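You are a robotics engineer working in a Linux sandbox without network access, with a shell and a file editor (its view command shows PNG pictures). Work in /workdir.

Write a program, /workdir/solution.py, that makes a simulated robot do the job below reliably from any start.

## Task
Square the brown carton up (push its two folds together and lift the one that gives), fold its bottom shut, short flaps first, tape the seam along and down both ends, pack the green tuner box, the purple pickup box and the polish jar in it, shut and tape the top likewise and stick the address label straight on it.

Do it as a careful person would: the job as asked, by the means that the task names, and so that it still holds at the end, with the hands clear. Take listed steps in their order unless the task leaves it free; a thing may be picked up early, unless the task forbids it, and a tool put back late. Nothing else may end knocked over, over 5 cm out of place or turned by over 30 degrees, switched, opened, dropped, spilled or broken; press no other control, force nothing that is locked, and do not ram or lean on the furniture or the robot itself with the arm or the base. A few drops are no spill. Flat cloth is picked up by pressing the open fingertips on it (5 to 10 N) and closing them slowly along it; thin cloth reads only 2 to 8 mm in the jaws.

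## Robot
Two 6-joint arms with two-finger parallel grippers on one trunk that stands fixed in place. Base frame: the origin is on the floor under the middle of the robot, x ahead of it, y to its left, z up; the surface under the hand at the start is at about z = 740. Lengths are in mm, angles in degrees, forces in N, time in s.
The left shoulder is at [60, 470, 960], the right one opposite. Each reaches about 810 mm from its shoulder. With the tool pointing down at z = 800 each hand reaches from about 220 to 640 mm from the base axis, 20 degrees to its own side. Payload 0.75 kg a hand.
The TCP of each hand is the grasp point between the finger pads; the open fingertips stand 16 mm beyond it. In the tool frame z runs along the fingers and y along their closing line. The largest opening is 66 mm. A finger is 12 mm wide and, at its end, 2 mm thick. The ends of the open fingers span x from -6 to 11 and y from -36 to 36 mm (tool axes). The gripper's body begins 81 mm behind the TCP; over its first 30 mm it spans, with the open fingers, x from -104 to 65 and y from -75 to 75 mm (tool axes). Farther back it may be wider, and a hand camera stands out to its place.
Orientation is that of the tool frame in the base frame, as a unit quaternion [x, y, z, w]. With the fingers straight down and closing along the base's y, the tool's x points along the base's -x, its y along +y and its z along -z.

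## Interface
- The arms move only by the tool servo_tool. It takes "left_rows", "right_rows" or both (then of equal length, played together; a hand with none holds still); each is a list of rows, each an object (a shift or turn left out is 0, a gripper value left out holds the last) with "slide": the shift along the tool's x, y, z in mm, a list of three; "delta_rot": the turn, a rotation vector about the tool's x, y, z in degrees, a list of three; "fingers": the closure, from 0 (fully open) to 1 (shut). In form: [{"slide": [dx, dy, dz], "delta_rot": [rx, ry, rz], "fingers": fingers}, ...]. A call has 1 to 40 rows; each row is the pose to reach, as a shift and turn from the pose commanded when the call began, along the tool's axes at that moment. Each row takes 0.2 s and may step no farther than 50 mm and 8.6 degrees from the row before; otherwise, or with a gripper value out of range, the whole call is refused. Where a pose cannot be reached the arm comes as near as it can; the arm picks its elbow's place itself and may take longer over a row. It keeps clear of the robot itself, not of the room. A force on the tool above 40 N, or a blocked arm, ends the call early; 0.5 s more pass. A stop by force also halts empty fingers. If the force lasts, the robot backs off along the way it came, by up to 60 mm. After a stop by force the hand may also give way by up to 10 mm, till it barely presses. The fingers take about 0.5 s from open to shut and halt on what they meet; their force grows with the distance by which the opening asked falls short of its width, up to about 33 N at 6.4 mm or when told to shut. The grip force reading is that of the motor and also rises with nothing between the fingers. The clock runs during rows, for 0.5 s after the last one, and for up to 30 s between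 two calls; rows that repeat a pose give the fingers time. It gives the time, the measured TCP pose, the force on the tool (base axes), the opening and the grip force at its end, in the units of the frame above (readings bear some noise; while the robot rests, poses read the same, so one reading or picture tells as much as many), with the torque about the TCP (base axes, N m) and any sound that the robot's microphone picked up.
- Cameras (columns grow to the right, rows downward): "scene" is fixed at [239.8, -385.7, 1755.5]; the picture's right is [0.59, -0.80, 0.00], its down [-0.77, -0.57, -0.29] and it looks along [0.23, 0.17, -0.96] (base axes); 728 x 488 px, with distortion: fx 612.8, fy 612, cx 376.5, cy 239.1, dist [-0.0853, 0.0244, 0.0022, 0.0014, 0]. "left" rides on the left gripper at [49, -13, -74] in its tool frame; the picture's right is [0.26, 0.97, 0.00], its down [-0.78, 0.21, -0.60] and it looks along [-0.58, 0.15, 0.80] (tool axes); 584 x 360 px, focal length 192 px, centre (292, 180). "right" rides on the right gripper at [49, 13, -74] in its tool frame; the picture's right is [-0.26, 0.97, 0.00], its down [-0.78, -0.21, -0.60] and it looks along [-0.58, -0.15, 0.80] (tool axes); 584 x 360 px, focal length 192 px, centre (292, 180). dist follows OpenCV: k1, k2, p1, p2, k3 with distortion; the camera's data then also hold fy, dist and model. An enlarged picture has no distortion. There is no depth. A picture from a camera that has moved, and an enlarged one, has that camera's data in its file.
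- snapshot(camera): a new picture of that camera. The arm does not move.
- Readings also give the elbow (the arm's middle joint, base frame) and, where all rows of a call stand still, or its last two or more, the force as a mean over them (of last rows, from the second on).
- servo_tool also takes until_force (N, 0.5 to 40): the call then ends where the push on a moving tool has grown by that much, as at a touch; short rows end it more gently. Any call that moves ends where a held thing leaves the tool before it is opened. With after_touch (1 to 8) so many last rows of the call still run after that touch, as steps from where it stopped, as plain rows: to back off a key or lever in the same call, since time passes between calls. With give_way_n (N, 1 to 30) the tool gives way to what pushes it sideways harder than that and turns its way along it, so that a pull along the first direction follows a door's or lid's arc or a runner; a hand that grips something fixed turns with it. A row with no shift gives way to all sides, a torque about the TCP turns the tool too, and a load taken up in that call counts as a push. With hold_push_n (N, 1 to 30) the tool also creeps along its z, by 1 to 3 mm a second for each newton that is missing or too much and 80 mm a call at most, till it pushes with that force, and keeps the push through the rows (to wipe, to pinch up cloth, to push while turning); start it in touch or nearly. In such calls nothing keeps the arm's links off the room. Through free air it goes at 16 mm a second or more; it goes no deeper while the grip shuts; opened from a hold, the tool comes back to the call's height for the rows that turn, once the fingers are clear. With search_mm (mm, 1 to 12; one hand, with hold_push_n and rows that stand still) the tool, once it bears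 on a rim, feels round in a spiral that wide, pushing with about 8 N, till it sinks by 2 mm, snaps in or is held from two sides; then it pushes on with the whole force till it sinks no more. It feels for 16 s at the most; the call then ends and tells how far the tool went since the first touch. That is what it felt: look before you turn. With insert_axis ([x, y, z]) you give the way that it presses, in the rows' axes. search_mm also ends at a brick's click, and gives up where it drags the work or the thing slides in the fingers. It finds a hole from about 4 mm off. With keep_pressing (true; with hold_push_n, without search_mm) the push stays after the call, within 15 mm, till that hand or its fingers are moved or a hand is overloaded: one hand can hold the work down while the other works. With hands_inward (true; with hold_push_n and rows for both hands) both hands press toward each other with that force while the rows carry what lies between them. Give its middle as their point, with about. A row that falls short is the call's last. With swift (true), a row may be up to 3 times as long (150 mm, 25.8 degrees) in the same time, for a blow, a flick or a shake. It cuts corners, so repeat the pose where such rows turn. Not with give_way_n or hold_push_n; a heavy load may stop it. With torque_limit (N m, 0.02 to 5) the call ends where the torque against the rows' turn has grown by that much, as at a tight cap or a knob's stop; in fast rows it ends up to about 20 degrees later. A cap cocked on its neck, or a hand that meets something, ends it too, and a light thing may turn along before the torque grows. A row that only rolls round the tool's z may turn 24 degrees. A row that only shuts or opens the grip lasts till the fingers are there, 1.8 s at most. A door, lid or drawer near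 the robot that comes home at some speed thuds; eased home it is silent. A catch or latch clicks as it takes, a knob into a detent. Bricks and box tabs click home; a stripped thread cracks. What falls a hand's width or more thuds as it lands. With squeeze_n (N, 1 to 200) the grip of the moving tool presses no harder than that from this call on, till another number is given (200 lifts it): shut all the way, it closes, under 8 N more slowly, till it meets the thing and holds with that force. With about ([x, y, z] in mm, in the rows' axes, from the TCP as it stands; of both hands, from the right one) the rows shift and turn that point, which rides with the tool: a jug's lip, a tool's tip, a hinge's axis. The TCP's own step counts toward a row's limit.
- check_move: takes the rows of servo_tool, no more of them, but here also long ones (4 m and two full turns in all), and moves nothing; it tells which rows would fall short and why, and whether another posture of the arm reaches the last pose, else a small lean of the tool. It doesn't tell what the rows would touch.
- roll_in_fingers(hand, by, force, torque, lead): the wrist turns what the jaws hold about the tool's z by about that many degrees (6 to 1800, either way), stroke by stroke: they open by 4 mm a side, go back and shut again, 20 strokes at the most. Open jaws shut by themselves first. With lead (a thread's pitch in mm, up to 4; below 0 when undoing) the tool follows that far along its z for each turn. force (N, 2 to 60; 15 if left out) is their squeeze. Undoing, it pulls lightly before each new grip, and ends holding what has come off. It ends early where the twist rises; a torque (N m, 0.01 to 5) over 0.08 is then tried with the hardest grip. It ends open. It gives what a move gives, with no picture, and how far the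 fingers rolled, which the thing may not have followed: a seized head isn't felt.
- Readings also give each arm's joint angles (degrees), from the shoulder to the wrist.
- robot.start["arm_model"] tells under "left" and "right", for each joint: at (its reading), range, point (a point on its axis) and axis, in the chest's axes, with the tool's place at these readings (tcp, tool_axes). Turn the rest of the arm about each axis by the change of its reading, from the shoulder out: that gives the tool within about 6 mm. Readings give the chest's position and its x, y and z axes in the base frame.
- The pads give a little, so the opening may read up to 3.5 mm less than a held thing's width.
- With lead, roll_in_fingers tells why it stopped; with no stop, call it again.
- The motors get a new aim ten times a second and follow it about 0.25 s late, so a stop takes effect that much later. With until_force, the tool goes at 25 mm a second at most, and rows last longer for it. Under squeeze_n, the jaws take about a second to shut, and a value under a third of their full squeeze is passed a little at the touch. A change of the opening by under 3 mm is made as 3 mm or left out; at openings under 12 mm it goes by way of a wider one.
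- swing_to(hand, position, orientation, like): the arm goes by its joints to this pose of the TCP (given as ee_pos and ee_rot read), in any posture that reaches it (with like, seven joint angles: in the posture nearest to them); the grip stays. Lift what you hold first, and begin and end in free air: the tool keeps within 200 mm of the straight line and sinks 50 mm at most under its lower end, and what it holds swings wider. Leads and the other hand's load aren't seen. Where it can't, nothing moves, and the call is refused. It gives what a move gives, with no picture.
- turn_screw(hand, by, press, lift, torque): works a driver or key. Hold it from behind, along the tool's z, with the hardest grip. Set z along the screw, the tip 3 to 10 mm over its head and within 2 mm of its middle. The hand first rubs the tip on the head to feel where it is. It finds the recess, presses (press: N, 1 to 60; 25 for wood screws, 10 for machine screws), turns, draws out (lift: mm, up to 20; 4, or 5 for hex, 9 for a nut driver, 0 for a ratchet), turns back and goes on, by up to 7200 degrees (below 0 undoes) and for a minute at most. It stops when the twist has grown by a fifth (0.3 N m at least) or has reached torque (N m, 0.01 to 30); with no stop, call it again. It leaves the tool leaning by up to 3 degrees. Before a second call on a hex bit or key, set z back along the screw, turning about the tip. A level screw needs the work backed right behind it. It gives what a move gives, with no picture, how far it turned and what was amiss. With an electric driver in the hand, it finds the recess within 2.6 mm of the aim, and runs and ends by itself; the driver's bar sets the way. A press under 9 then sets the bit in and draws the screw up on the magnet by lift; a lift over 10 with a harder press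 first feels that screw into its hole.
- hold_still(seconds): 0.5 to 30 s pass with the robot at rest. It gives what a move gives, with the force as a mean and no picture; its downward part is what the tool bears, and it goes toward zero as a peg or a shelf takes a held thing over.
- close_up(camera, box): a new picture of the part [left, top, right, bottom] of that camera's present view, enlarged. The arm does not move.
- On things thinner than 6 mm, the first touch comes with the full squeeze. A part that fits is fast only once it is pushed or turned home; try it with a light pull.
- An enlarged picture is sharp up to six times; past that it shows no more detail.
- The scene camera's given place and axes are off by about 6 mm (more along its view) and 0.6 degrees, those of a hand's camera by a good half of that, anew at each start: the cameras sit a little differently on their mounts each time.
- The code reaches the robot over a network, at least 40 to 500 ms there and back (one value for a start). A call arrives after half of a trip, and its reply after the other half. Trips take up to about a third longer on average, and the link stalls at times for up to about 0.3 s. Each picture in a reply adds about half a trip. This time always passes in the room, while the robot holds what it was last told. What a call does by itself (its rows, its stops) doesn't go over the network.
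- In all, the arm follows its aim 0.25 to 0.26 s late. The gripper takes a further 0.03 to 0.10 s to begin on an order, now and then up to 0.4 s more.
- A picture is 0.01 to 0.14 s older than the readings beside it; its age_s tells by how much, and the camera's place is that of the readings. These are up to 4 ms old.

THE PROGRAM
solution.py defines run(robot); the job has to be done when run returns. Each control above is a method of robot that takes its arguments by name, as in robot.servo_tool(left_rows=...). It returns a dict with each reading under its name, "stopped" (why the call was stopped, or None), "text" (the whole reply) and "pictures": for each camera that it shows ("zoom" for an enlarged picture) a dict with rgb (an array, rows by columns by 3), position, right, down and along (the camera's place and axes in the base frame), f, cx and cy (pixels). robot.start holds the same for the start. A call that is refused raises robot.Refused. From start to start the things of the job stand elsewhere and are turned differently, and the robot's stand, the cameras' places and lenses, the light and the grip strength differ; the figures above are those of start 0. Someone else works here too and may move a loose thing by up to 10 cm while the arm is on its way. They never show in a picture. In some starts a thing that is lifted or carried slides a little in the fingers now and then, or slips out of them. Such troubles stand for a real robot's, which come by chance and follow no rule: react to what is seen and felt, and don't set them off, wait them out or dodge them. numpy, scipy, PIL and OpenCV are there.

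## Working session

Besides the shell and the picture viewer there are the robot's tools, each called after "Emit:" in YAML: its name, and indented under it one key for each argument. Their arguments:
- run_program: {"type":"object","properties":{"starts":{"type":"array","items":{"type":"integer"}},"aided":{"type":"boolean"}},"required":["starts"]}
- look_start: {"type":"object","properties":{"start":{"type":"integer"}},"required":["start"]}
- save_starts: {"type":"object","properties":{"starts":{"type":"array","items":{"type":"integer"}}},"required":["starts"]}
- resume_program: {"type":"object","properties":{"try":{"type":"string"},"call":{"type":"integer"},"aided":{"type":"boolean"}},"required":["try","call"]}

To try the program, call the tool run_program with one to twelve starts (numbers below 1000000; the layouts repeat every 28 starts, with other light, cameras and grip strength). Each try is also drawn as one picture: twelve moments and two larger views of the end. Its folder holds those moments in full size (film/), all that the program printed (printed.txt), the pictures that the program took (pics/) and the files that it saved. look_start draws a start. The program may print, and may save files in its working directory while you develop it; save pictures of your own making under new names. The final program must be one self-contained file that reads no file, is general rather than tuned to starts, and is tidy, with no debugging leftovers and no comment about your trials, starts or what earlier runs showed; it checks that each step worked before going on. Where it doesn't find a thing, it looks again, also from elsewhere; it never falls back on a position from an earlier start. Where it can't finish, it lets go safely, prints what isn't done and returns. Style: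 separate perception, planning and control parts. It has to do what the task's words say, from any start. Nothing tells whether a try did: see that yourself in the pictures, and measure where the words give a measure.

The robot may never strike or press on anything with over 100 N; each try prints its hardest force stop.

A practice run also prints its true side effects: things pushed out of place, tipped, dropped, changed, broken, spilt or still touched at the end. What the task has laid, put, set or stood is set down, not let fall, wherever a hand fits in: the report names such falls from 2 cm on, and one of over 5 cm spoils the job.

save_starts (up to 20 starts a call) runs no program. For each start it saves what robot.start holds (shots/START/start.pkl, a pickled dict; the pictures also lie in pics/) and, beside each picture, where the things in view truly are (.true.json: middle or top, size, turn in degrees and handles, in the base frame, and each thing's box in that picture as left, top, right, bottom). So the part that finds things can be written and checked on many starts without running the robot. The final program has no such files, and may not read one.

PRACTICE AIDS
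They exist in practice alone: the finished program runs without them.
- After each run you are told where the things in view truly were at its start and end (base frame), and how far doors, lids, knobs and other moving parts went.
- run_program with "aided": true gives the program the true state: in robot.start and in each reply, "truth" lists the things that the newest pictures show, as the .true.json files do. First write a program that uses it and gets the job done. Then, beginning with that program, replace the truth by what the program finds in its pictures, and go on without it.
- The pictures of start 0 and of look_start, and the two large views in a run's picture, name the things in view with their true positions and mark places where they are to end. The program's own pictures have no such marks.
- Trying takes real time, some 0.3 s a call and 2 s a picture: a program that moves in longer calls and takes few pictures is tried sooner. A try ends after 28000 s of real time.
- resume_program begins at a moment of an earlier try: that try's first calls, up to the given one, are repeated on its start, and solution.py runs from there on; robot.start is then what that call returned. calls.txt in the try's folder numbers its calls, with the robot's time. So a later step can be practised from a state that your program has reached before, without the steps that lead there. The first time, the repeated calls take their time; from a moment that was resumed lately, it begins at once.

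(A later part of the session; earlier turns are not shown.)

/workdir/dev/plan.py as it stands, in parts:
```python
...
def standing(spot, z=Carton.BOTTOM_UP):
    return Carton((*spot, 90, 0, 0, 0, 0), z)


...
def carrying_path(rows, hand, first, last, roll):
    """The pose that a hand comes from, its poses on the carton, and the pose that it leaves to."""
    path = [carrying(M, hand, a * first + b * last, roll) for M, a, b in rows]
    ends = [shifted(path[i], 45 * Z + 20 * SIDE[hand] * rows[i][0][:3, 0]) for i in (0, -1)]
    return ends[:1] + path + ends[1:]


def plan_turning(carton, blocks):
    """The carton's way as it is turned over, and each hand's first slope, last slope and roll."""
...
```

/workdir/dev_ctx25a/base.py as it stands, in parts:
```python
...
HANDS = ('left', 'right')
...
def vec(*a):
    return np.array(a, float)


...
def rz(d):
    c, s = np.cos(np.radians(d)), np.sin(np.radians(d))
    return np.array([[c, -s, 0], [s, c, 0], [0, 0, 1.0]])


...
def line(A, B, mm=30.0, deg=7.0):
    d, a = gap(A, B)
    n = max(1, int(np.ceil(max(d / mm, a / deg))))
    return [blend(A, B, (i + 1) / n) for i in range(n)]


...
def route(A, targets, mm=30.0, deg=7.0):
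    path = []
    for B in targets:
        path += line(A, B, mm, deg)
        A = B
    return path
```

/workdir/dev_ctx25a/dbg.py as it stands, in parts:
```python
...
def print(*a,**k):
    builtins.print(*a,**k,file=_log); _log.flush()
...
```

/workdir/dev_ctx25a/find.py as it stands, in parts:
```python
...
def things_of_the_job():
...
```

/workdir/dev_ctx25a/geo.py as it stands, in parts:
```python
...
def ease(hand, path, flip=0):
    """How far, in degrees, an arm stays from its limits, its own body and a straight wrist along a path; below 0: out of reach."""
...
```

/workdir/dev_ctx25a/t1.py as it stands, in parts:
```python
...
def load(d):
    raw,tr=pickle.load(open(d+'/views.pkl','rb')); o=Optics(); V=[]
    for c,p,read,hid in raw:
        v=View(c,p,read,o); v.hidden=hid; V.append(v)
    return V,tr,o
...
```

View /workdir/tmp/a.jpg

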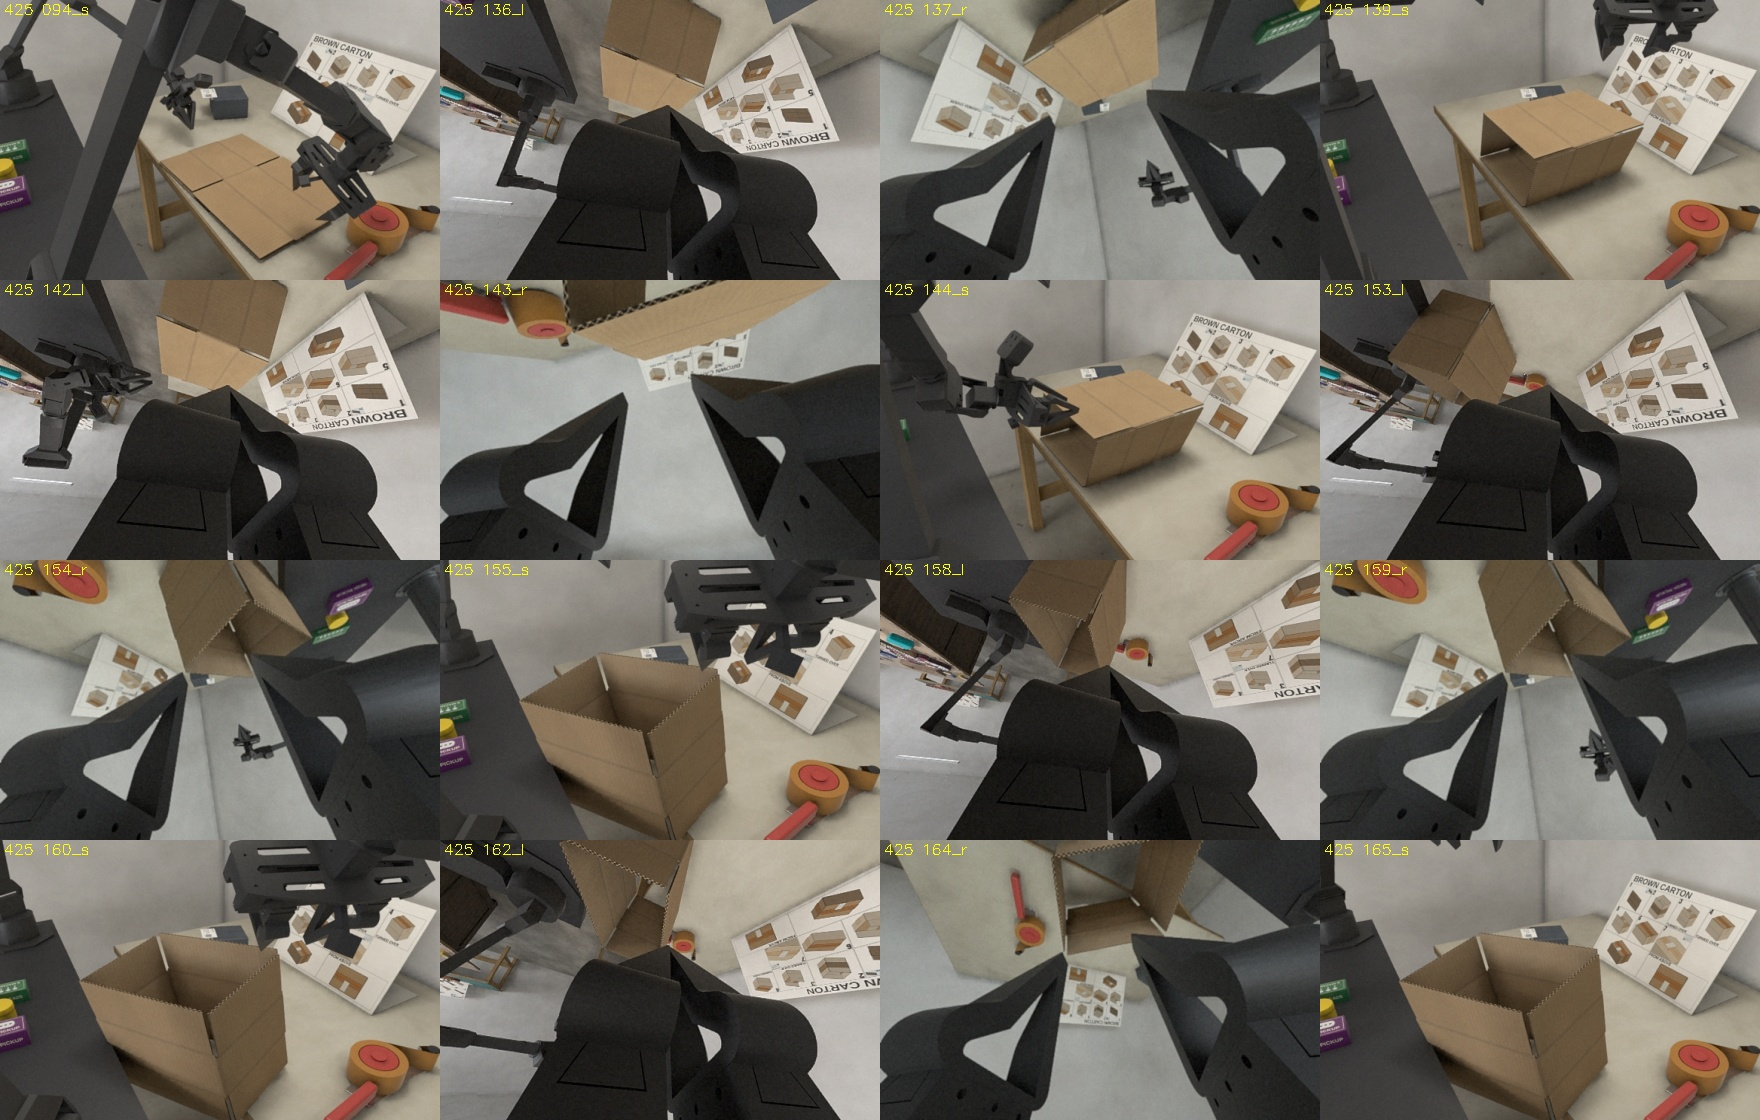

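View /workdir/tmp/b.jpg

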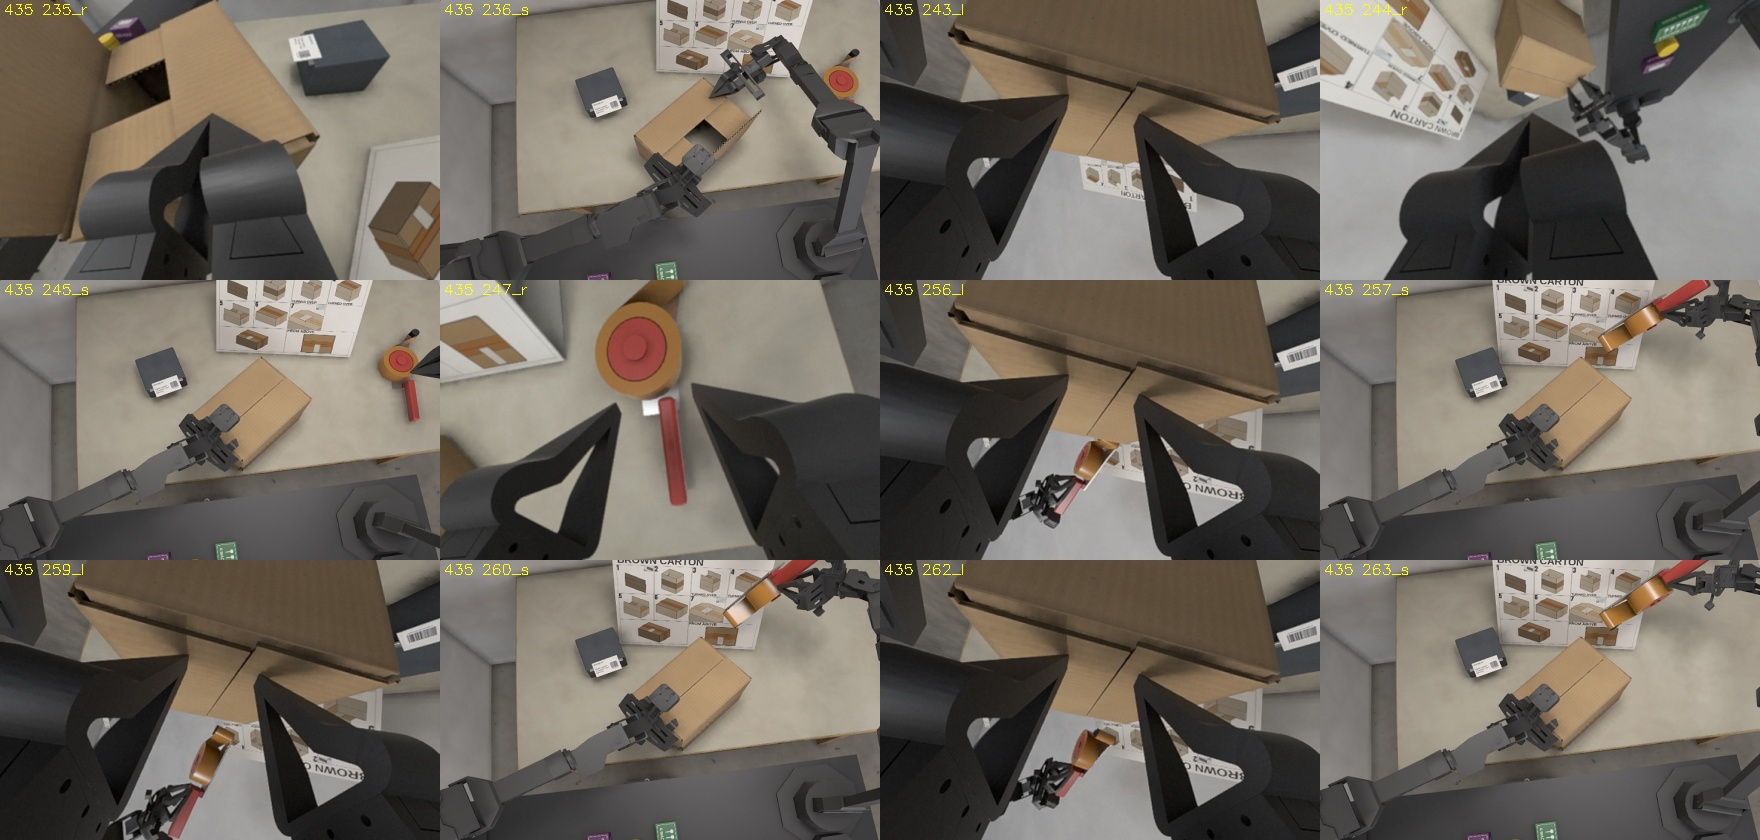

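```bash
cd /workdir && grep -n '^TOP\b\|^PLATFORM\|^TABLE\|^GUN_SHOWN\|^WORK\|^TRIES\|NEAR_EDGE\|^SHELF' solution.py; sed -n '572,600p;902,920p;973,990p;1060,1074p;1360,1370p;1428,1438p;1472,1486p;1726,1758p;1844,1849p;1925,1946p;2290,2300p;2532,2550p;2603,2631p;2870,2888p' solution.py
```

```text
22:TABLE = 740.0
378:SHELF = 833.0
379:PLATFORM = Block(pose((-120, 0, SHELF - 200)), (600, 1180, 400))
381:TOP = Block(pose((600, 0, TABLE - 100)), (900, 2400, 200))
1340:GUN_SHOWN = [(-185, -20, -30), (-195, 20, -12), (-175, 30, -40)]
1827:TRIES = 5
class Model:
    """A thing in some views: parts(values) gives its solids by colour; the values are expected within spread."""

    def __init__(self, parts, values, spread, views):
        self.parts, self.views = parts, views
        self.values, self.spread = np.array(values, float), np.array(spread, float)
        self.expected = self.values.copy()
        self.agreement, self.seen = 0.0, 0

    def measure(self, reach, calibrate):
        """For each view: how far the edges lie off the outline, and how that changes with the values and the camera's errors."""
        variants = [self.parts(v) for v in [self.values] + list(self.values + 0.05 * np.eye(len(self.values)))]
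        good = total = 0
        for view in self.views:
            T, error = view.pose(), view.optics.error[view.camera]
            moved = [view.pose(error + 0.05 * e) for e in np.eye(len(error))] if calibrate else []
            for colour, solids in variants[0].items():
                ends, share, normals = view.outline(solids, T)
                if len(ends):
                    points = between(np.vstack(solids), ends, share)
                    at = view.project(points, T)
                    shift, plain = view.edges(colour, at, normals, reach)
                    good, total = good + np.sum(plain & (np.abs(shift) < 2)), total + len(at)
                    others = [view.project(between(np.vstack(v[colour]), ends, share), T) for v in variants[1:]]
                    others += [view.project(points, M) for M in moved]
                    yield view.camera, shift[plain], ((np.array(others) - at) * normals).sum(2).T[plain] / 0.05
        self.agreement, self.seen = good / max(total, 1), int(good)


def clearance(path, blocks, opening=66.0):
    points = hand_points(opening)
    points = np.vstack([apply(T, points) for T in path])
    return min([999.0] + [float(b.distance(points).min()) for b in blocks])


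def ease(hand, path, flip=0):
    """How far, in degrees, an arm stays from its limits, its own body and a straight wrist along a path; below 0: out of reach."""
    first = postures(hand, path[0])
    qs = follow(hand, path, first[flip]) if first else None
    if qs is None or min(margin(q) for q in qs) < 0.5:
        return -99.0
    points = np.vstack([apply(T, hand_points()) for T in path])
    own = np.hypot(points[:, 0] - 60, points[:, 1] - 470 * SIDE[hand]).min() - 95
    step = np.abs(np.diff(qs, axis=0)).max() if len(qs) > 1 else 0
    return min(min(margin(q) for q in qs), (qs[:, 2].min() - 18), 160 - qs[:, 2].max(), np.abs(qs[:, 4]).min() - 4,
               PLATFORM.distance(points).min() - 8, POST.distance(points).min(), own, 60 - step)


def shortfall(value, enough, least):
    """0 where a margin is enough, 1 where it is the least that will do, and steeply more below that."""
    return (max(enough - value, 0) / (enough - least)) ** 2


def strain(hand, path):
    return shortfall(ease(hand, path), 20, 3)


def best(options, cost, what, limit=4.0):
    """The option of the least cost, which has to be under the limit."""
    value, option = min(((cost(o), o) for o in options), key=lambda pair: pair[0], default=(np.inf, None))
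    if value > limit:
        raise Trouble('no way to %s' % what)
    return option


ITEM_REGION = ((410, 130), (220, 260))
def edge_points(solids):
    return np.vstack([np.linspace(s[i], s[j], 9) for s in solids for i, j in ((0, 3), (0, 4), (0, 2), (0, 1), (7, 6), (7, 5), (7, 3))])


def room_for(carton, blocks):
    points = edge_points(carton.solids)
    return min(b.distance(points).min() for b in blocks)


OVERBENT = 134.0


STOPS = [(azimuth, flip) for azimuth in (-105, -90, -75, -60) for flip in (180, 0)]


def gun_grasps(F, grasp):
    """The hand's poses on the lying gun, swivelled a little each way, with what each one costs the wrist."""
    T = F @ pose(29 * Z) @ grasp
    swivelled = {turn: pose(T[:3, 3], rz(turn) @ T[:3, :3]) for turn in (0, -5, 5, -10, 10, -14, 14)}
    return [(strain('right', line(shifted(T, 120 * Z), T, 10)) + (turn / 16) ** 2, T) for turn, T in swivelled.items()]


def plan_gun(F, grasp):
    return best(gun_grasps(F, grasp), lambda option: option[0], 'reach the tape gun', 12)[1]


def gun_pose(U, x, z, lean, grasp=GUN_GRASP):
    """The tool pose that has the gun's roller at a point by the seam, its handle leaning toward the left end."""
    down = -(ry(lean) @ Z)
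    R = np.column_stack([down, np.cross(Y, down), Y])
    return U @ pose(vec(x, 0, z) - R @ ROLLER, R) @ grasp


def gun_path(U, rows, grasp=GUN_GRASP):
    return [gun_pose(U, *row[:3], grasp) for row in rows]


def plan_work(z, blocks, near):
    """The place where both hands can fold and tape the standing carton."""
    def cost(spot):
        carton = standing(spot, z)
        total = shortfall(room_for(carton, blocks), 40, 12) + shortfall(spot[0], 410, 380) + np.hypot(*np.subtract(spot[:2], near)) / 600
        for part in (lambda: min(back_flap_cost(carton, grasp, blocks) for grasp in BACK_GRASPS), lambda: pressing_cost(carton), lambda: tape_cost(carton),
                     lambda: min(front_flap_cost(carton, grasp, blocks) for grasp in FRONT_GRASPS),
                     lambda: min(holding_cost(carton, grasp, blocks) for grasp in BACK_HOLDS)):
            total += part() if total < 8 else 4
        return total

    spot = best([(x, y, turn) for x in (380, 400, 420, 440) for y in range(-220, -90, 20) for turn in (30, 37, 44, 51, 58)], cost, 'find room to work', 12)
    return spot


    def drive(self, joints, fingers=None, push=None, loose=False, **options):
        """Plays joint angles; push gives the force that a hand is to exert at the end, or one for each row."""
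        n, plan = max(len(qs) for qs in joints.values()), {}
        for h, qs in joints.items():
            arm = self.arm[h]
            forces = np.asarray((push or {}).get(h, arm.push), float)
            forces = np.linspace(arm.push, forces, n + 1)[1:] if forces.ndim == 1 else forces
            plan[h] = arm.orders(qs + qs[-1:] * (n - len(qs)), forces)
        grips = [{h: {'fingers': float(np.ravel(f)[min(i, np.size(f) - 1)])} for h, f in (fingers or {}).items()} for i in range(n)]
        first = 0
        while first < n:
            steps, last, rows = [], {h: self.arm[h].sent for h in plan}, {}
            for i in range(first, min(first + 40, n)):
                k = max(len(line(last[h], plan[h][i][3], 48.0, 8.3)) for h in plan)
                steps += [(i, j + 1 == k, {h: blend(last[h], plan[h][i][3], (j + 1) / k) for h in plan}) for j in range(k)]
                last = steps[-1][2]
            for h in plan:
                moves = [(i, inv(self.arm[h].sent) @ sent[h]) for i, _, sent in steps[:40]]
                rows[h + '_rows'] = [{'slide': D[:3, 3].tolist(), 'delta_rot': rotvec(D[:3, :3]).tolist(), **grips[i].get(h, {})} for i, D in moves]
            reply = self.take(self.robot.servo_tool(**rows, **options))
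            stop = reply['stopped'] or ''
            row = re.search(r'row (\d+)', stop)
            i, reached, sent = steps[min(int(row.group(1)) if row else 40, 40, len(steps)) - 1]
            first = i + reached
            for h in plan:
                self.arm[h].want, self.arm[h].drag, self.arm[h].push, self.arm[h].sent = *plan[h][i][:3], sent[h]
            if stop:
                self.recover(stop, plan)
                if not (loose and 'left the tool' in stop):
                    break
        self.reply = reply
        return reply

    def carton(self):
        return self.things['carton']

    def blocks(self, *without):
        return self.fixed + [b for name, t in self.things.items() if t.values is not None and name not in without for b in t.blocks]

    def survey(self):
        """Finds the things, and with them how far the arms' readings are off."""
        views, carton = [], self.things['flat carton']
        for i in range(len(OVERVIEWS['left'])):
            for hand in HANDS:
                point, *way = OVERVIEWS[hand][i]
                self.travel(hand, looking(hand, (*point, TABLE), *way), fingers=float(i not in (0, 5)))
            views += [self.sight.view(camera) for camera in HANDS + ('scene',) * (i in (0, 5))]
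        self.sight.find_mounts(views[:2] + views[-3:-1])
        carton.values, _ = search(views, carton, *REGIONS[carton.name])
        if self.sight.calibrate([carton], views, (40, 30, 24, 16, 10, 6, 4)) < 0.6:
            raise Trouble('the flat carton is not to be seen')
        regions = {name: REGIONS.get(name, ITEM_REGION) for name in ('tape gun', 'label feeder', *ITEMS)}
        found = [self.things[name] for name, region in regions.items() if locate(views, self.things[name], *region)]
        self.sight.calibrate([carton] + found, views, (6, 4, 3, 3))
        for name, region in regions.items():
            if self.things[name].values is None:
                self.look_for('right' if name == 'tape gun' else 'left', self.things[name], *region)
        locate_leaflet(views, self.things['leaflet'], *REGIONS['leaflet'])
        self.fixed = []
        self.things['carton'], carton.values = lying(carton.frame, 2.0), None

    def move_to_work(self):
        for _ in range(TRIES):
            spot = plan_work(self.carton.z, self.blocks('carton'), self.carton.values[:2])
            shift, turn = gap(self.carton.base, place(*spot))
            if shift < 10 and turn < 4:
                return
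            self.take_right(spot)
            self.leave_flap('right')
            if self.see_carton():
                return

    def pick_gun(self):
        """Takes the tape gun up; gives the frame in which it was found lying."""
        rig, gun, arm, found = self.rig, self.things['tape gun'], self.rig.arm['right'], []
        for _ in range(2 * TRIES):
            before = gun.frame
            T = plan_gun(before, GUN_GRASP)
            self.travel('right', shifted(T, 110 * Z), 0.2, [T])
            if not self.see('right', gun) or gap(before, gun.frame)[0] > 20 or gap(before, gun.frame)[1] > 10:
                continue
            T, self.on_gun, found = gun.frame @ inv(before) @ T, GUN_GRASP, found + [gun.frame]
            if rig.lower('right', *(shifted(T, height * Z) for height in (45, 20, 0))):
                arm.load, arm.point = [(3, apply(inv(GUN_GRASP), (-15, -8, 0)), 3 * Z)], apply(inv(GUN_GRASP), ROLLER)
                self.held['right'] = apply(inv(GUN_GRASP), GUN)
                rig.grip('right', 1)
                if self.lift('right', GUN_WIDTH, [shifted(T, 110 * Z)]):
                    return found[0]
            rig.move('right', shifted(T, 110 * Z))
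        raise Trouble('the tape gun could not be taken up')

    def roller(self, U):
        return apply(inv(U) @ self.rig.at('right') @ inv(self.on_gun), ROLLER)

    def feel_wall(self, U, row, slack):
        """Presses the roller on an end wall; gives the seam's frame, set right by where that wall is met."""
        self.roll(U, [row], 4)
        for most in (8, 4):
            off = self.roller(U)[0] - row[0]
            if abs(off) < slack:
                break
            U = shifted(U, np.clip(off, -most, most) * U[:3, 0])
            self.roll(U, [row], 4)
        return U

    def start_tape(self, U):
        """Presses the tape's end on the right end wall, and rolls up that wall."""
        rig = self.rig
        rig.move('right', *gun_path(U, TAPE_START, self.on_gun), mm=15, push=0 * Z)
        rig.trim('right')
        for _ in range(3):
            self.roll(U, [(*TAPE_UP[0][:3], 0, 0)], 4)
            U = self.feel_wall(U, TAPE_UP[0], 3.5)
            self.roll(U, TAPE_UP[1:], 4)
            if self.heard('rip'):
                return U
            self.roll(U, TAPE_AGAIN)
            U = shifted(U, 4 * U[:3, 0])
        raise Trouble('the tape would not catch')

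    def let_go(self):
        """Puts what is held back where it was taken, opens the hands and lifts them clear."""
        for hand, T in self.taken.items():
            if T is None:
                self.rig.grip(hand, 0.3, push={hand: 0 * Z}, loose=True)
            self.rig.move(hand, shifted(self.rig.goal(hand), 100 * Z), mm=12, push=0 * Z, loose=True)
        self.busy = []
        for hand, T in self.taken.items():
            if T is not None:
                self.travel(hand, shifted(T, 90 * Z), then=[T])
                self.put(hand, T)


STEPS = [(Job.survey, 'finding the things'), (Job.clear_table, 'making room'), (Job.square_up, 'squaring the carton up'),
         (Job.stand_up, 'standing it up'), (Job.close_flaps, 'folding its bottom shut'), (Job.tape, 'taping its bottom'),
         (Job.turn_over, 'turning it over'), (Job.pack, 'packing'), (Job.close_flaps, 'folding its top shut'),
         (Job.tape, 'taping its top'), (Job.label, 'sticking the label on')]
```

```bash
cd /workdir && cat > tmp/edge.py <<'E'
import glob,json,cv2,numpy as np,os
# bird's-eye view of the table plane from the first scene picture of some starts
ims=[]
for d in ['117_start425','117_start431','117_start435','117_start436','117_start426','117_start433']:
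    f=sorted(glob.glob('runs/%s/pics/*scene.png'%d))[0]; j=json.load(open(f[:-4]+'.json')); im=cv2.imread(f)
    xs,ys=np.meshgrid(np.arange(900,100,-2.),np.arange(450,-750,-2.),indexing='ij'); P=np.stack([xs,ys,0*xs+740],-1)-j['position']
    z=P@j['along']; x=P@j['right']/z; y=P@j['down']/z; k=j.get('dist',[0]*5); r=x*x+y*y; s=1+k[0]*r+k[1]*r*r
    o=cv2.remap(im,(j['cx']+j['f']*x*s).astype('f'),(j['cy']+j.get('fy',j['f'])*y*s).astype('f'),1)
    for X in (200,250,300,350,400): cv2.line(o,(0,(900-X)//2),(600,(900-X)//2),(0,255,255),1); cv2.putText(o,str(X),(0,(900-X)//2-2),0,0.4,(0,255,255))
    cv2.line(o,(225+115,0),(225+115,400),(255,255,0),1); cv2.putText(o,d,(3,14),0,0.5,(0,255,255)); ims.append(o)
cv2.imwrite('tmp/a.jpg',np.vstack([np.hstack(ims[:3]),np.hstack(ims[3:])]))
E
python3 tmp/edge.py
```

```text
(no output)
```

View /workdir/tmp/a.jpg

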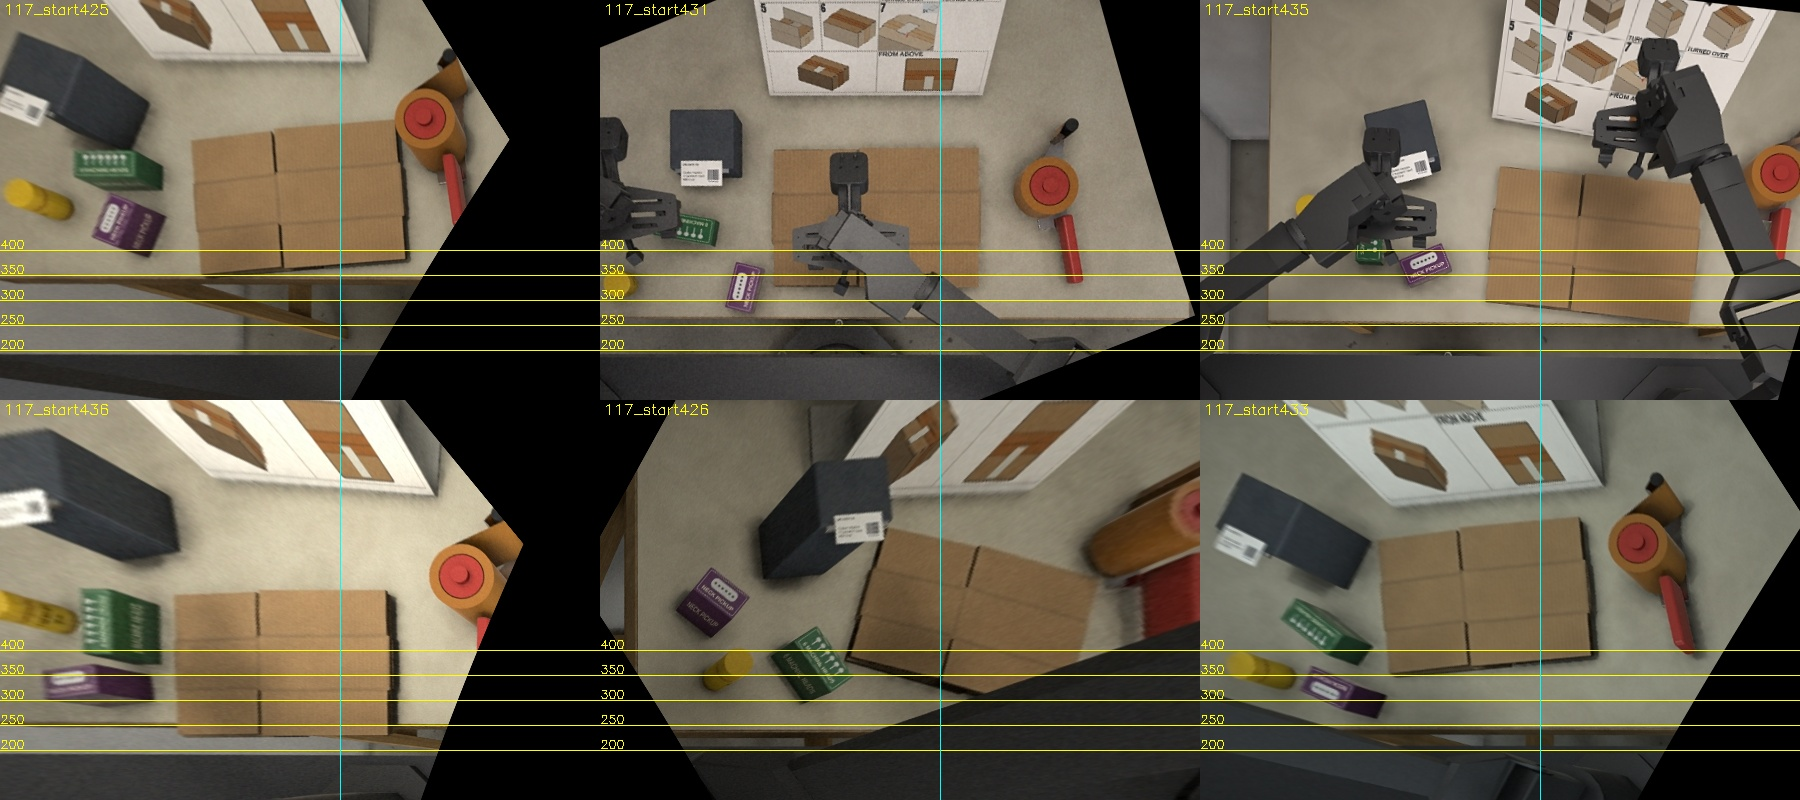

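```bash
cd /workdir && cmp solution.py final_115.py && cp -r dev dev_ctx26a && sed -n '433,470p;498,600p' solution.py | head -120; sed -n '640,700p;858,880p;1648,1695p;1832,1843p' solution.py; cat runs/117_start435/pics/256_left.json; nproc
```

```text
class View:
    """A picture, with what is known of the camera that took it."""

    def __init__(self, camera, picture, read, optics):
        self.camera, self.read, self.optics = camera, read, optics
        rgb = np.ascontiguousarray(picture['rgb'][..., :3])
        self.f = vec(picture['f'], picture.get('fy', picture['f']))
        self.middle = vec(picture['cx'], picture['cy']) - 0.5
        if np.any(picture.get('dist', 0)):
            K = np.array([[self.f[0], 0, self.middle[0]], [0, self.f[1], self.middle[1]], [0, 0, 1]])
            rgb = cv2.undistort(rgb, K, np.array(picture['dist'], float))
        self.rgb = rgb
        axes = Rotation.from_matrix(np.column_stack([picture[k] for k in ('right', 'down', 'along')])).as_matrix()
        self.mount = pose(picture['position'], axes)
        if camera in HANDS:
            self.mount = inv(forward(camera, read)) @ self.mount
        light = np.log(cv2.GaussianBlur(rgb.astype(np.float32), (0, 0), 0.7) + 6)
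        self.tones = np.dstack([light[..., 0] - light[..., 1], light[..., 2] - light[..., 1], light[..., 1]])
        self.hidden = np.zeros(rgb.shape[:2], np.uint8)
        self.scores = {}

    def pose(self, error=None):
        e = self.optics.error[self.camera] if error is None else error
        T = self.mount @ pose(e[-6:-3], from_rotvec(e[-3:]))
        return T if self.read is None else forward(self.camera, self.read + e[:6]) @ T

    def from_tool(self):
        """The same picture, for things that are given in the tool frame."""
        view = copy.copy(self)
        view.read, view.hidden = None, np.zeros_like(self.hidden)
        return view

    def project(self, points, T=None):
        T = self.pose() if T is None else T
        P = (np.asarray(points, float) - T[:3, 3]) @ T[:3, :3]
        return P[..., :2] / np.maximum(P[..., 2:], 8.0) * self.f + self.middle

    def cover(self, solids, T=None):
    def score(self, colour):
        """For each pixel, from 0 to 1, how surely it has this colour."""
        if colour not in self.scores:
            if 'table' not in self.scores:
                here = self.table_tones()
                self.scores['table'] = np.append(self.optics.cast.setdefault(self.camera, here[:2]), here[2])
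            tones = self.tones - self.scores['table']
            s = np.min([np.clip((tones @ weights - none) / (sure - none), 0, 1) for weights, none, sure in COLOURS[colour]], axis=0).astype(np.float32)
            if colour in ITEMS or colour == 'white':
                s = cv2.morphologyEx(s, cv2.MORPH_CLOSE, np.ones((3, 3), np.uint8))
                filled = np.zeros(s.shape, np.uint8)
                for contour in cv2.findContours((s > 0.6).astype(np.uint8), cv2.RETR_EXTERNAL, cv2.CHAIN_APPROX_SIMPLE)[0]:
                    cv2.fillConvexPoly(filled, cv2.convexHull(contour), 1)
                s = np.maximum(s, cv2.erode(filled, np.ones((3, 3), np.uint8)))
            self.scores[colour] = s
        return self.scores[colour]

    def outline(self, solids, T, step=4.0):
        """Points on the outline of some convex solids: two corners' numbers, the share of the second, and the outward normal."""
        corners, first, rows = np.vstack(solids), 0, []
        px, depth = self.project(corners, T), (corners - T[:3, 3]) @ T[:3, 2]
        for solid in solids:
            ring = first + hull(px[first:first + len(solid)])
            centre = px[ring].mean(0)
            first += len(solid)
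            for a, b in zip(ring, np.roll(ring, -1)):
                d = px[b] - px[a]
                length = np.hypot(*d)
                if min(depth[a], depth[b]) > 20 and length > 1.0:
                    n = vec(d[1], -d[0]) / length
                    count = int(np.clip(length / step + 0.5, 1, 60))
                    rows += [(a, b, (i + 0.5) / count, *(n if n @ (px[a] - centre) > 0 else -n)) for i in range(count)]
        rows = np.array(rows).reshape(-1, 5)
        ends, share, normals = rows[:, :2].astype(int), rows[:, 2:3], rows[:, 3:]
        if not len(rows):
            return ends, share, normals
        at = self.project(between(corners, ends, share), T)
        blocked = self.cover(solids, T) | self.hidden
        keep = (sample(blocked, at + 2 * normals, 1) + sample(blocked, at + 4 * normals, 1) + sample(self.hidden, at - 2 * normals, 1))[:, 0] == 0
        return ends[keep], share[keep], normals[keep]

    def edges(self, colour, at, normals, reach):
        """How far along each normal the colour ends, and whether it plainly does."""
        ts = np.arange(-reach - 1, reach + 1.01, 0.5)
        px = at[:, None] + ts[None, :, None] * normals[:, None]
        w, score = max(1.5, reach / 5) * normals[:, None], self.score(colour)
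        fall = sample(score, px - w) - sample(score, px + w) + 0.5 * (sample(score, px - 2 * w) - sample(score, px + 2 * w))
        fall *= (sample(self.hidden, px - 2 * w, 1) + sample(self.hidden, px + 2 * w, 1)) == 0
        best = np.argmax(fall * np.exp(-0.5 * (ts / reach) ** 2), axis=1)
        peak = fall[np.arange(len(at)), best]
        weights = np.maximum(fall - 0.6 * peak[:, None], 0) * (np.abs(ts - ts[best][:, None]) <= max(3, reach / 2.5)) + 1e-9
        shift = (weights * ts).sum(1) / weights.sum(1)
        if reach <= 4:
            for _ in range(2):
                tones = sample(self.tones, at[:, None] + (shift[:, None] + np.arange(-3, 3.1, 0.5))[..., None] * normals[:, None])
                level = np.exp(tones[..., 2]) if colour in ('dark', 'white') else tones @ COLOURS[colour][0][0]
                inside, outside = level[:, :2].mean(1, keepdims=True), level[:, -2:].mean(1, keepdims=True)
                share = np.clip((level[:, 2:-2] - outside) / (inside - outside + 1e-9), -0.2, 1.2)
                shift = shift + np.clip(4.5 * (share.mean(1) - 0.5), -1, 1)
        return shift, peak > 0.45


def between(corners, ends, share):
    return corners[ends[:, 0]] * (1 - share) + corners[ends[:, 1]] * share


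class Optics:
    """What has been learnt of the cameras: the errors of their places, and their colour casts."""

    def __init__(self):
        self.error = {c: np.zeros(len(spread)) for c, spread in ERRORS.items()}
        self.cast = {}


class Model:
    """A thing in some views: parts(values) gives its solids by colour; the values are expected within spread."""

    def __init__(self, parts, values, spread, views):
        self.parts, self.views = parts, views
        self.values, self.spread = np.array(values, float), np.array(spread, float)
        self.expected = self.values.copy()
        self.agreement, self.seen = 0.0, 0

    @property
    def frame(self):
        return place(*self.values, self.z) @ self.stance

    @property
    def blocks(self):
        return [standing_block(self.frame @ foot, size) for size, foot in self.boxes]

    def parts(self, values):
        return {colour: [apply(place(*values, self.z), s) for s in solids] for colour, solids in self.solids.items()}


class Item(Thing):
    """A thing that is to be packed. After a fall a box may lie on its side, which changes its size, or stand on its end."""

    def __init__(self, name):
        super().__init__(name, {}, [], range(0, 180, 10) if name in BOXES else (0,), [])
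        self.lay(ITEMS[name])

    def lay(self, size, on_end=False):
        length, width, height = self.size = size
        self.stance = pose((height / 2, 0, length / 2), ry(-90)) if on_end else pose()
        solid = apply(self.stance, cuboid(size, (0, 0, height / 2)) if self.name in BOXES else cylinder(length / 2, 0, height))
        extent = np.ptp(solid, axis=0)
        self.solids, self.patches, self.boxes = {self.name: [solid]}, [(self.name, extent[2] / 2, extent[:2] + 6, (0, 0))], [(size, pose())]


class Gun(Thing):
    """The tape gun. It lies flat on its plate; after a fall it may lie upside down or stand on the rim of its roll."""

    STANCES = {'flat': pose(29 * Z), 'upside down': pose(29 * Z, rot(X, 180)),
               'roller up': pose(53 * Z, ry(-20) @ rot(X, -90)), 'roller down': pose(60 * Z, ry(-8) @ rot(X, 90)),
               'roller up, handle over the edge': pose(53 * Z, ry(-33) @ rot(X, -90))}

    def __init__(self):
        super().__init__('tape gun', {}, [], (), [((108, 108, 58), pose()), ((140, 26, 48), pose((-124, -23, 0))), ((70, 60, 58), pose((85, -46, 0)))])
        self.lay('flat')

    @property
    def middle(self):
        """The gun's own frame, in the middle of its roll."""
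        return self.frame @ pose(29 * Z)

    @property
    def stands(self):
        return self.lie.startswith('roller')

    def lay(self, lie, fallen=False):
        self.lie, self.stance = lie, self.STANCES[lie] @ pose(-29 * Z)
        covered = lie == 'upside down'
        handle, roll, strip = (apply(self.STANCES[lie], solid) for solid in (HANDLE, ROLL[ROLL[:, 1] > 0] if covered else ROLL, STRIP))
        self.solids = {'red': [handle], 'brown': [roll, strip] if fallen and not covered else [roll]}
        self.patches = [(colour, solid[:, 2].mean() + 6, np.ptp(solid, axis=0)[:2] + more, solid[:, :2].mean(0))
                        for colour, solid, more in (('red', handle, (0, 8)), ('brown', roll, (-9, -9)))]
        self.turns = range(-180, 180, 7) if fallen else range(-70, 71, 7)


def things_of_the_job():
    flat = carton_solids(lying_frame(0, 0, 0, 2.0), 2.0, (0,) * 4, (0,) * 4)
    things = [Thing('flat carton', {'brown': [s - TABLE * Z for s in flat]}, [('brown', 8, (274, 412), (0, -85))],
class Sight:
    """Takes pictures, and learns from the first ones how far the cameras and the joints' readings are off."""

    def __init__(self, rig):
        self.rig, self.optics, self.fingers = rig, Optics(), None

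    def view(self, camera):
        rig, solids = self.rig, []
        picture = rig.robot.snapshot(camera=camera)['pictures'][camera]
        view = View(camera, picture, rig.arm[camera].read if camera in HANDS else None, self.optics)
        for hand, arm in rig.arm.items():
            solids += [column(hand).corners]
            if hand == camera:
                solids += [apply(arm.at, np.vstack([finger_points(arm.width, k), lattice((-26, 28), [k * (arm.width / 2 + w) for w in (0, 40)], (-36, -64))]))
                           for k in (-1, 1)]
            else:
                solids += [b.corners for b in arm_blocks(hand, arm.q)]
        view.hide_robot(solids)
        if camera in HANDS:
            view.hidden[300:] = 1
        return view

    def find_mounts(self, open_views):
class Arm:
    """One arm: where it truly is, where it is wanted, and the order that makes up for offsets, sag and friction."""

    def __init__(self, hand):
        self.hand = hand
        self.offset = np.zeros(6)
        self.bias = np.zeros(6)
        self.drag = np.zeros(6)
        self.push, self.point, self.load = np.zeros(3), vec(0, 0, 16), []
        self.read = self.want = self.sent = None
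        self.in_step = False

    @property
    def q(self):
        return self.read + self.offset

    @property
    def at(self):
        return forward(self.hand, self.q)

    @property
    def goal(self):
        return forward(self.hand, self.want)

    @property
    def lag(self):
        return self.goal[:3, 3] - self.at[:3, 3]

    def stay(self):
        self.want, self.sent, self.drag, self.push = self.q, forward(self.hand, self.read), np.zeros(6), np.zeros(3)
        self.in_step = False

    def order(self, q, drag, push):
        weight = torques(self.hand, q, WEIGHTS)
        sag = vec(0, 0.17, -0.1, 0, 0, 0) - vec(0, 0.25, 0, 0.79, 1.0, 0) * weight
        friction = vec(0.2, 0.56 + 0.07 * abs(weight[1]), 0.4, 0.23, 0.24, 0.2)
        effort = torques(self.hand, q, [(3, self.point, push)] + self.load) / STIFFNESS
        return np.clip(q - self.offset + sag + effort + self.bias + drag * friction, LOW + 0.3, HIGH - 0.3)

    def orders(self, qs, pushes):
        want, drag, out = self.want, self.drag, []
        for q, push in zip(qs, pushes):
            drag = np.clip(drag + (q - want) / 0.25, -1, 1)
            want = q
            out.append((want, drag, push, forward(self.hand, self.order(q, drag, push))))
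        return out


class Job:
    """The steps of the job, and what is known between them."""

    def __init__(self, robot):
        self.rig = Rig(robot)
        self.sight = Sight(self.rig)
        self.things = dict(things_of_the_job(), carton=Carton())
        self.fixed = [Block(pose((600, 0, 780)), (900, 2400, 100)), Block(pose((760, -150, 880)), (400, 700, 280))]
        self.held, self.taken, self.lost = dict.fromkeys(HANDS), dict.fromkeys(HANDS), None
        self.busy, self.views, self.flaws, self.on_gun = [], [], [], GUN_GRASP

    @property
{"position": [267.5, -59.6, 979.0], "right": [0.6448, 0.7404, -0.19], "down": [0.3252, -0.0409, 0.9447], "along": [0.6918, -0.6709, -0.2672], "f": 191.8, "cx": 292.0, "cy": 180.0, "age_s": 0.022}2
```

```bash
cd /workdir && cat > tmp/r1.py <<'E'
import sys,time; sys.path.insert(0,'/workdir'); import importlib; S=importlib.import_module(sys.argv[1]); globals().update(S.__dict__)
def things(gun,feeder,leaf):
    T=things_of_the_job(); T=T if isinstance(T,dict) else {t.name:t for t in T}
    g=T['tape gun']; g.values=vec(*(np.array(gun[:2])+(rz(gun[2])@vec(36,8,0))[:2]),gun[2])
    T['label feeder'].values=vec(feeder[0],feeder[1],feeder[2]+90); T['leaflet'].values=vec(*leaf)
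    return [b for n in ('tape gun','label feeder','leaflet') for b in T[n].blocks]
B=things((471,-437,15),(576,225,-90),(780,-110,0))
for work in [(400,-160,37),(420,-180,37),(400,-200,37),(420,-160,44)]:
    t=time.time(); c=standing(work); spot,rows,grasps=plan_turning(c,B); print(work,spot,grasps,round(time.time()-t,1))
    for h in HANDS:
        path=carrying_path(rows,h,*grasps[h]); p=[path[0]]+route(path[0],path[1:],60,15)
        print('  ',h,'ease',[round(ease(h,path,f),1) for f in (0,1)],'travel',[round(ease(h,p,f),1) for f in (0,1)])
E
timeout 100 python3 tmp/r1.py solution
```

```text
(400, -160, 37) (360, -220, 12) {'left': (10, 20, 180), 'right': (50, 12, 0)} 4.2
   left ease [-99.0, 12.5] travel [-99.0, 12.5]
   right ease [18.2, -99.0] travel [18.2, -99.0]
(420, -180, 37) (390, -250, 12) {'left': (10, 20, 180), 'right': (50, 20, 0)} 4.3
   left ease [-99.0, 17.3] travel [-99.0, 17.3]
   right ease [18.0, -99.0] travel [18.0, -99.0]
(400, -200, 37) (390, -250, 12) {'left': (10, 20, 180), 'right': (50, 20, 0)} 4.0
   left ease [-99.0, 17.3] travel [-99.0, 17.3]
   right ease [18.0, -99.0] travel [18.0, -99.0]
(420, -160, 44) (360, -220, 12) {'left': (10, 20, 180), 'right': (50, 12, 0)} 3.7
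   left ease [-99.0, 12.5] travel [-99.0, 12.5]
   right ease [18.1, -99.0] travel [18.1, -99.0]
```

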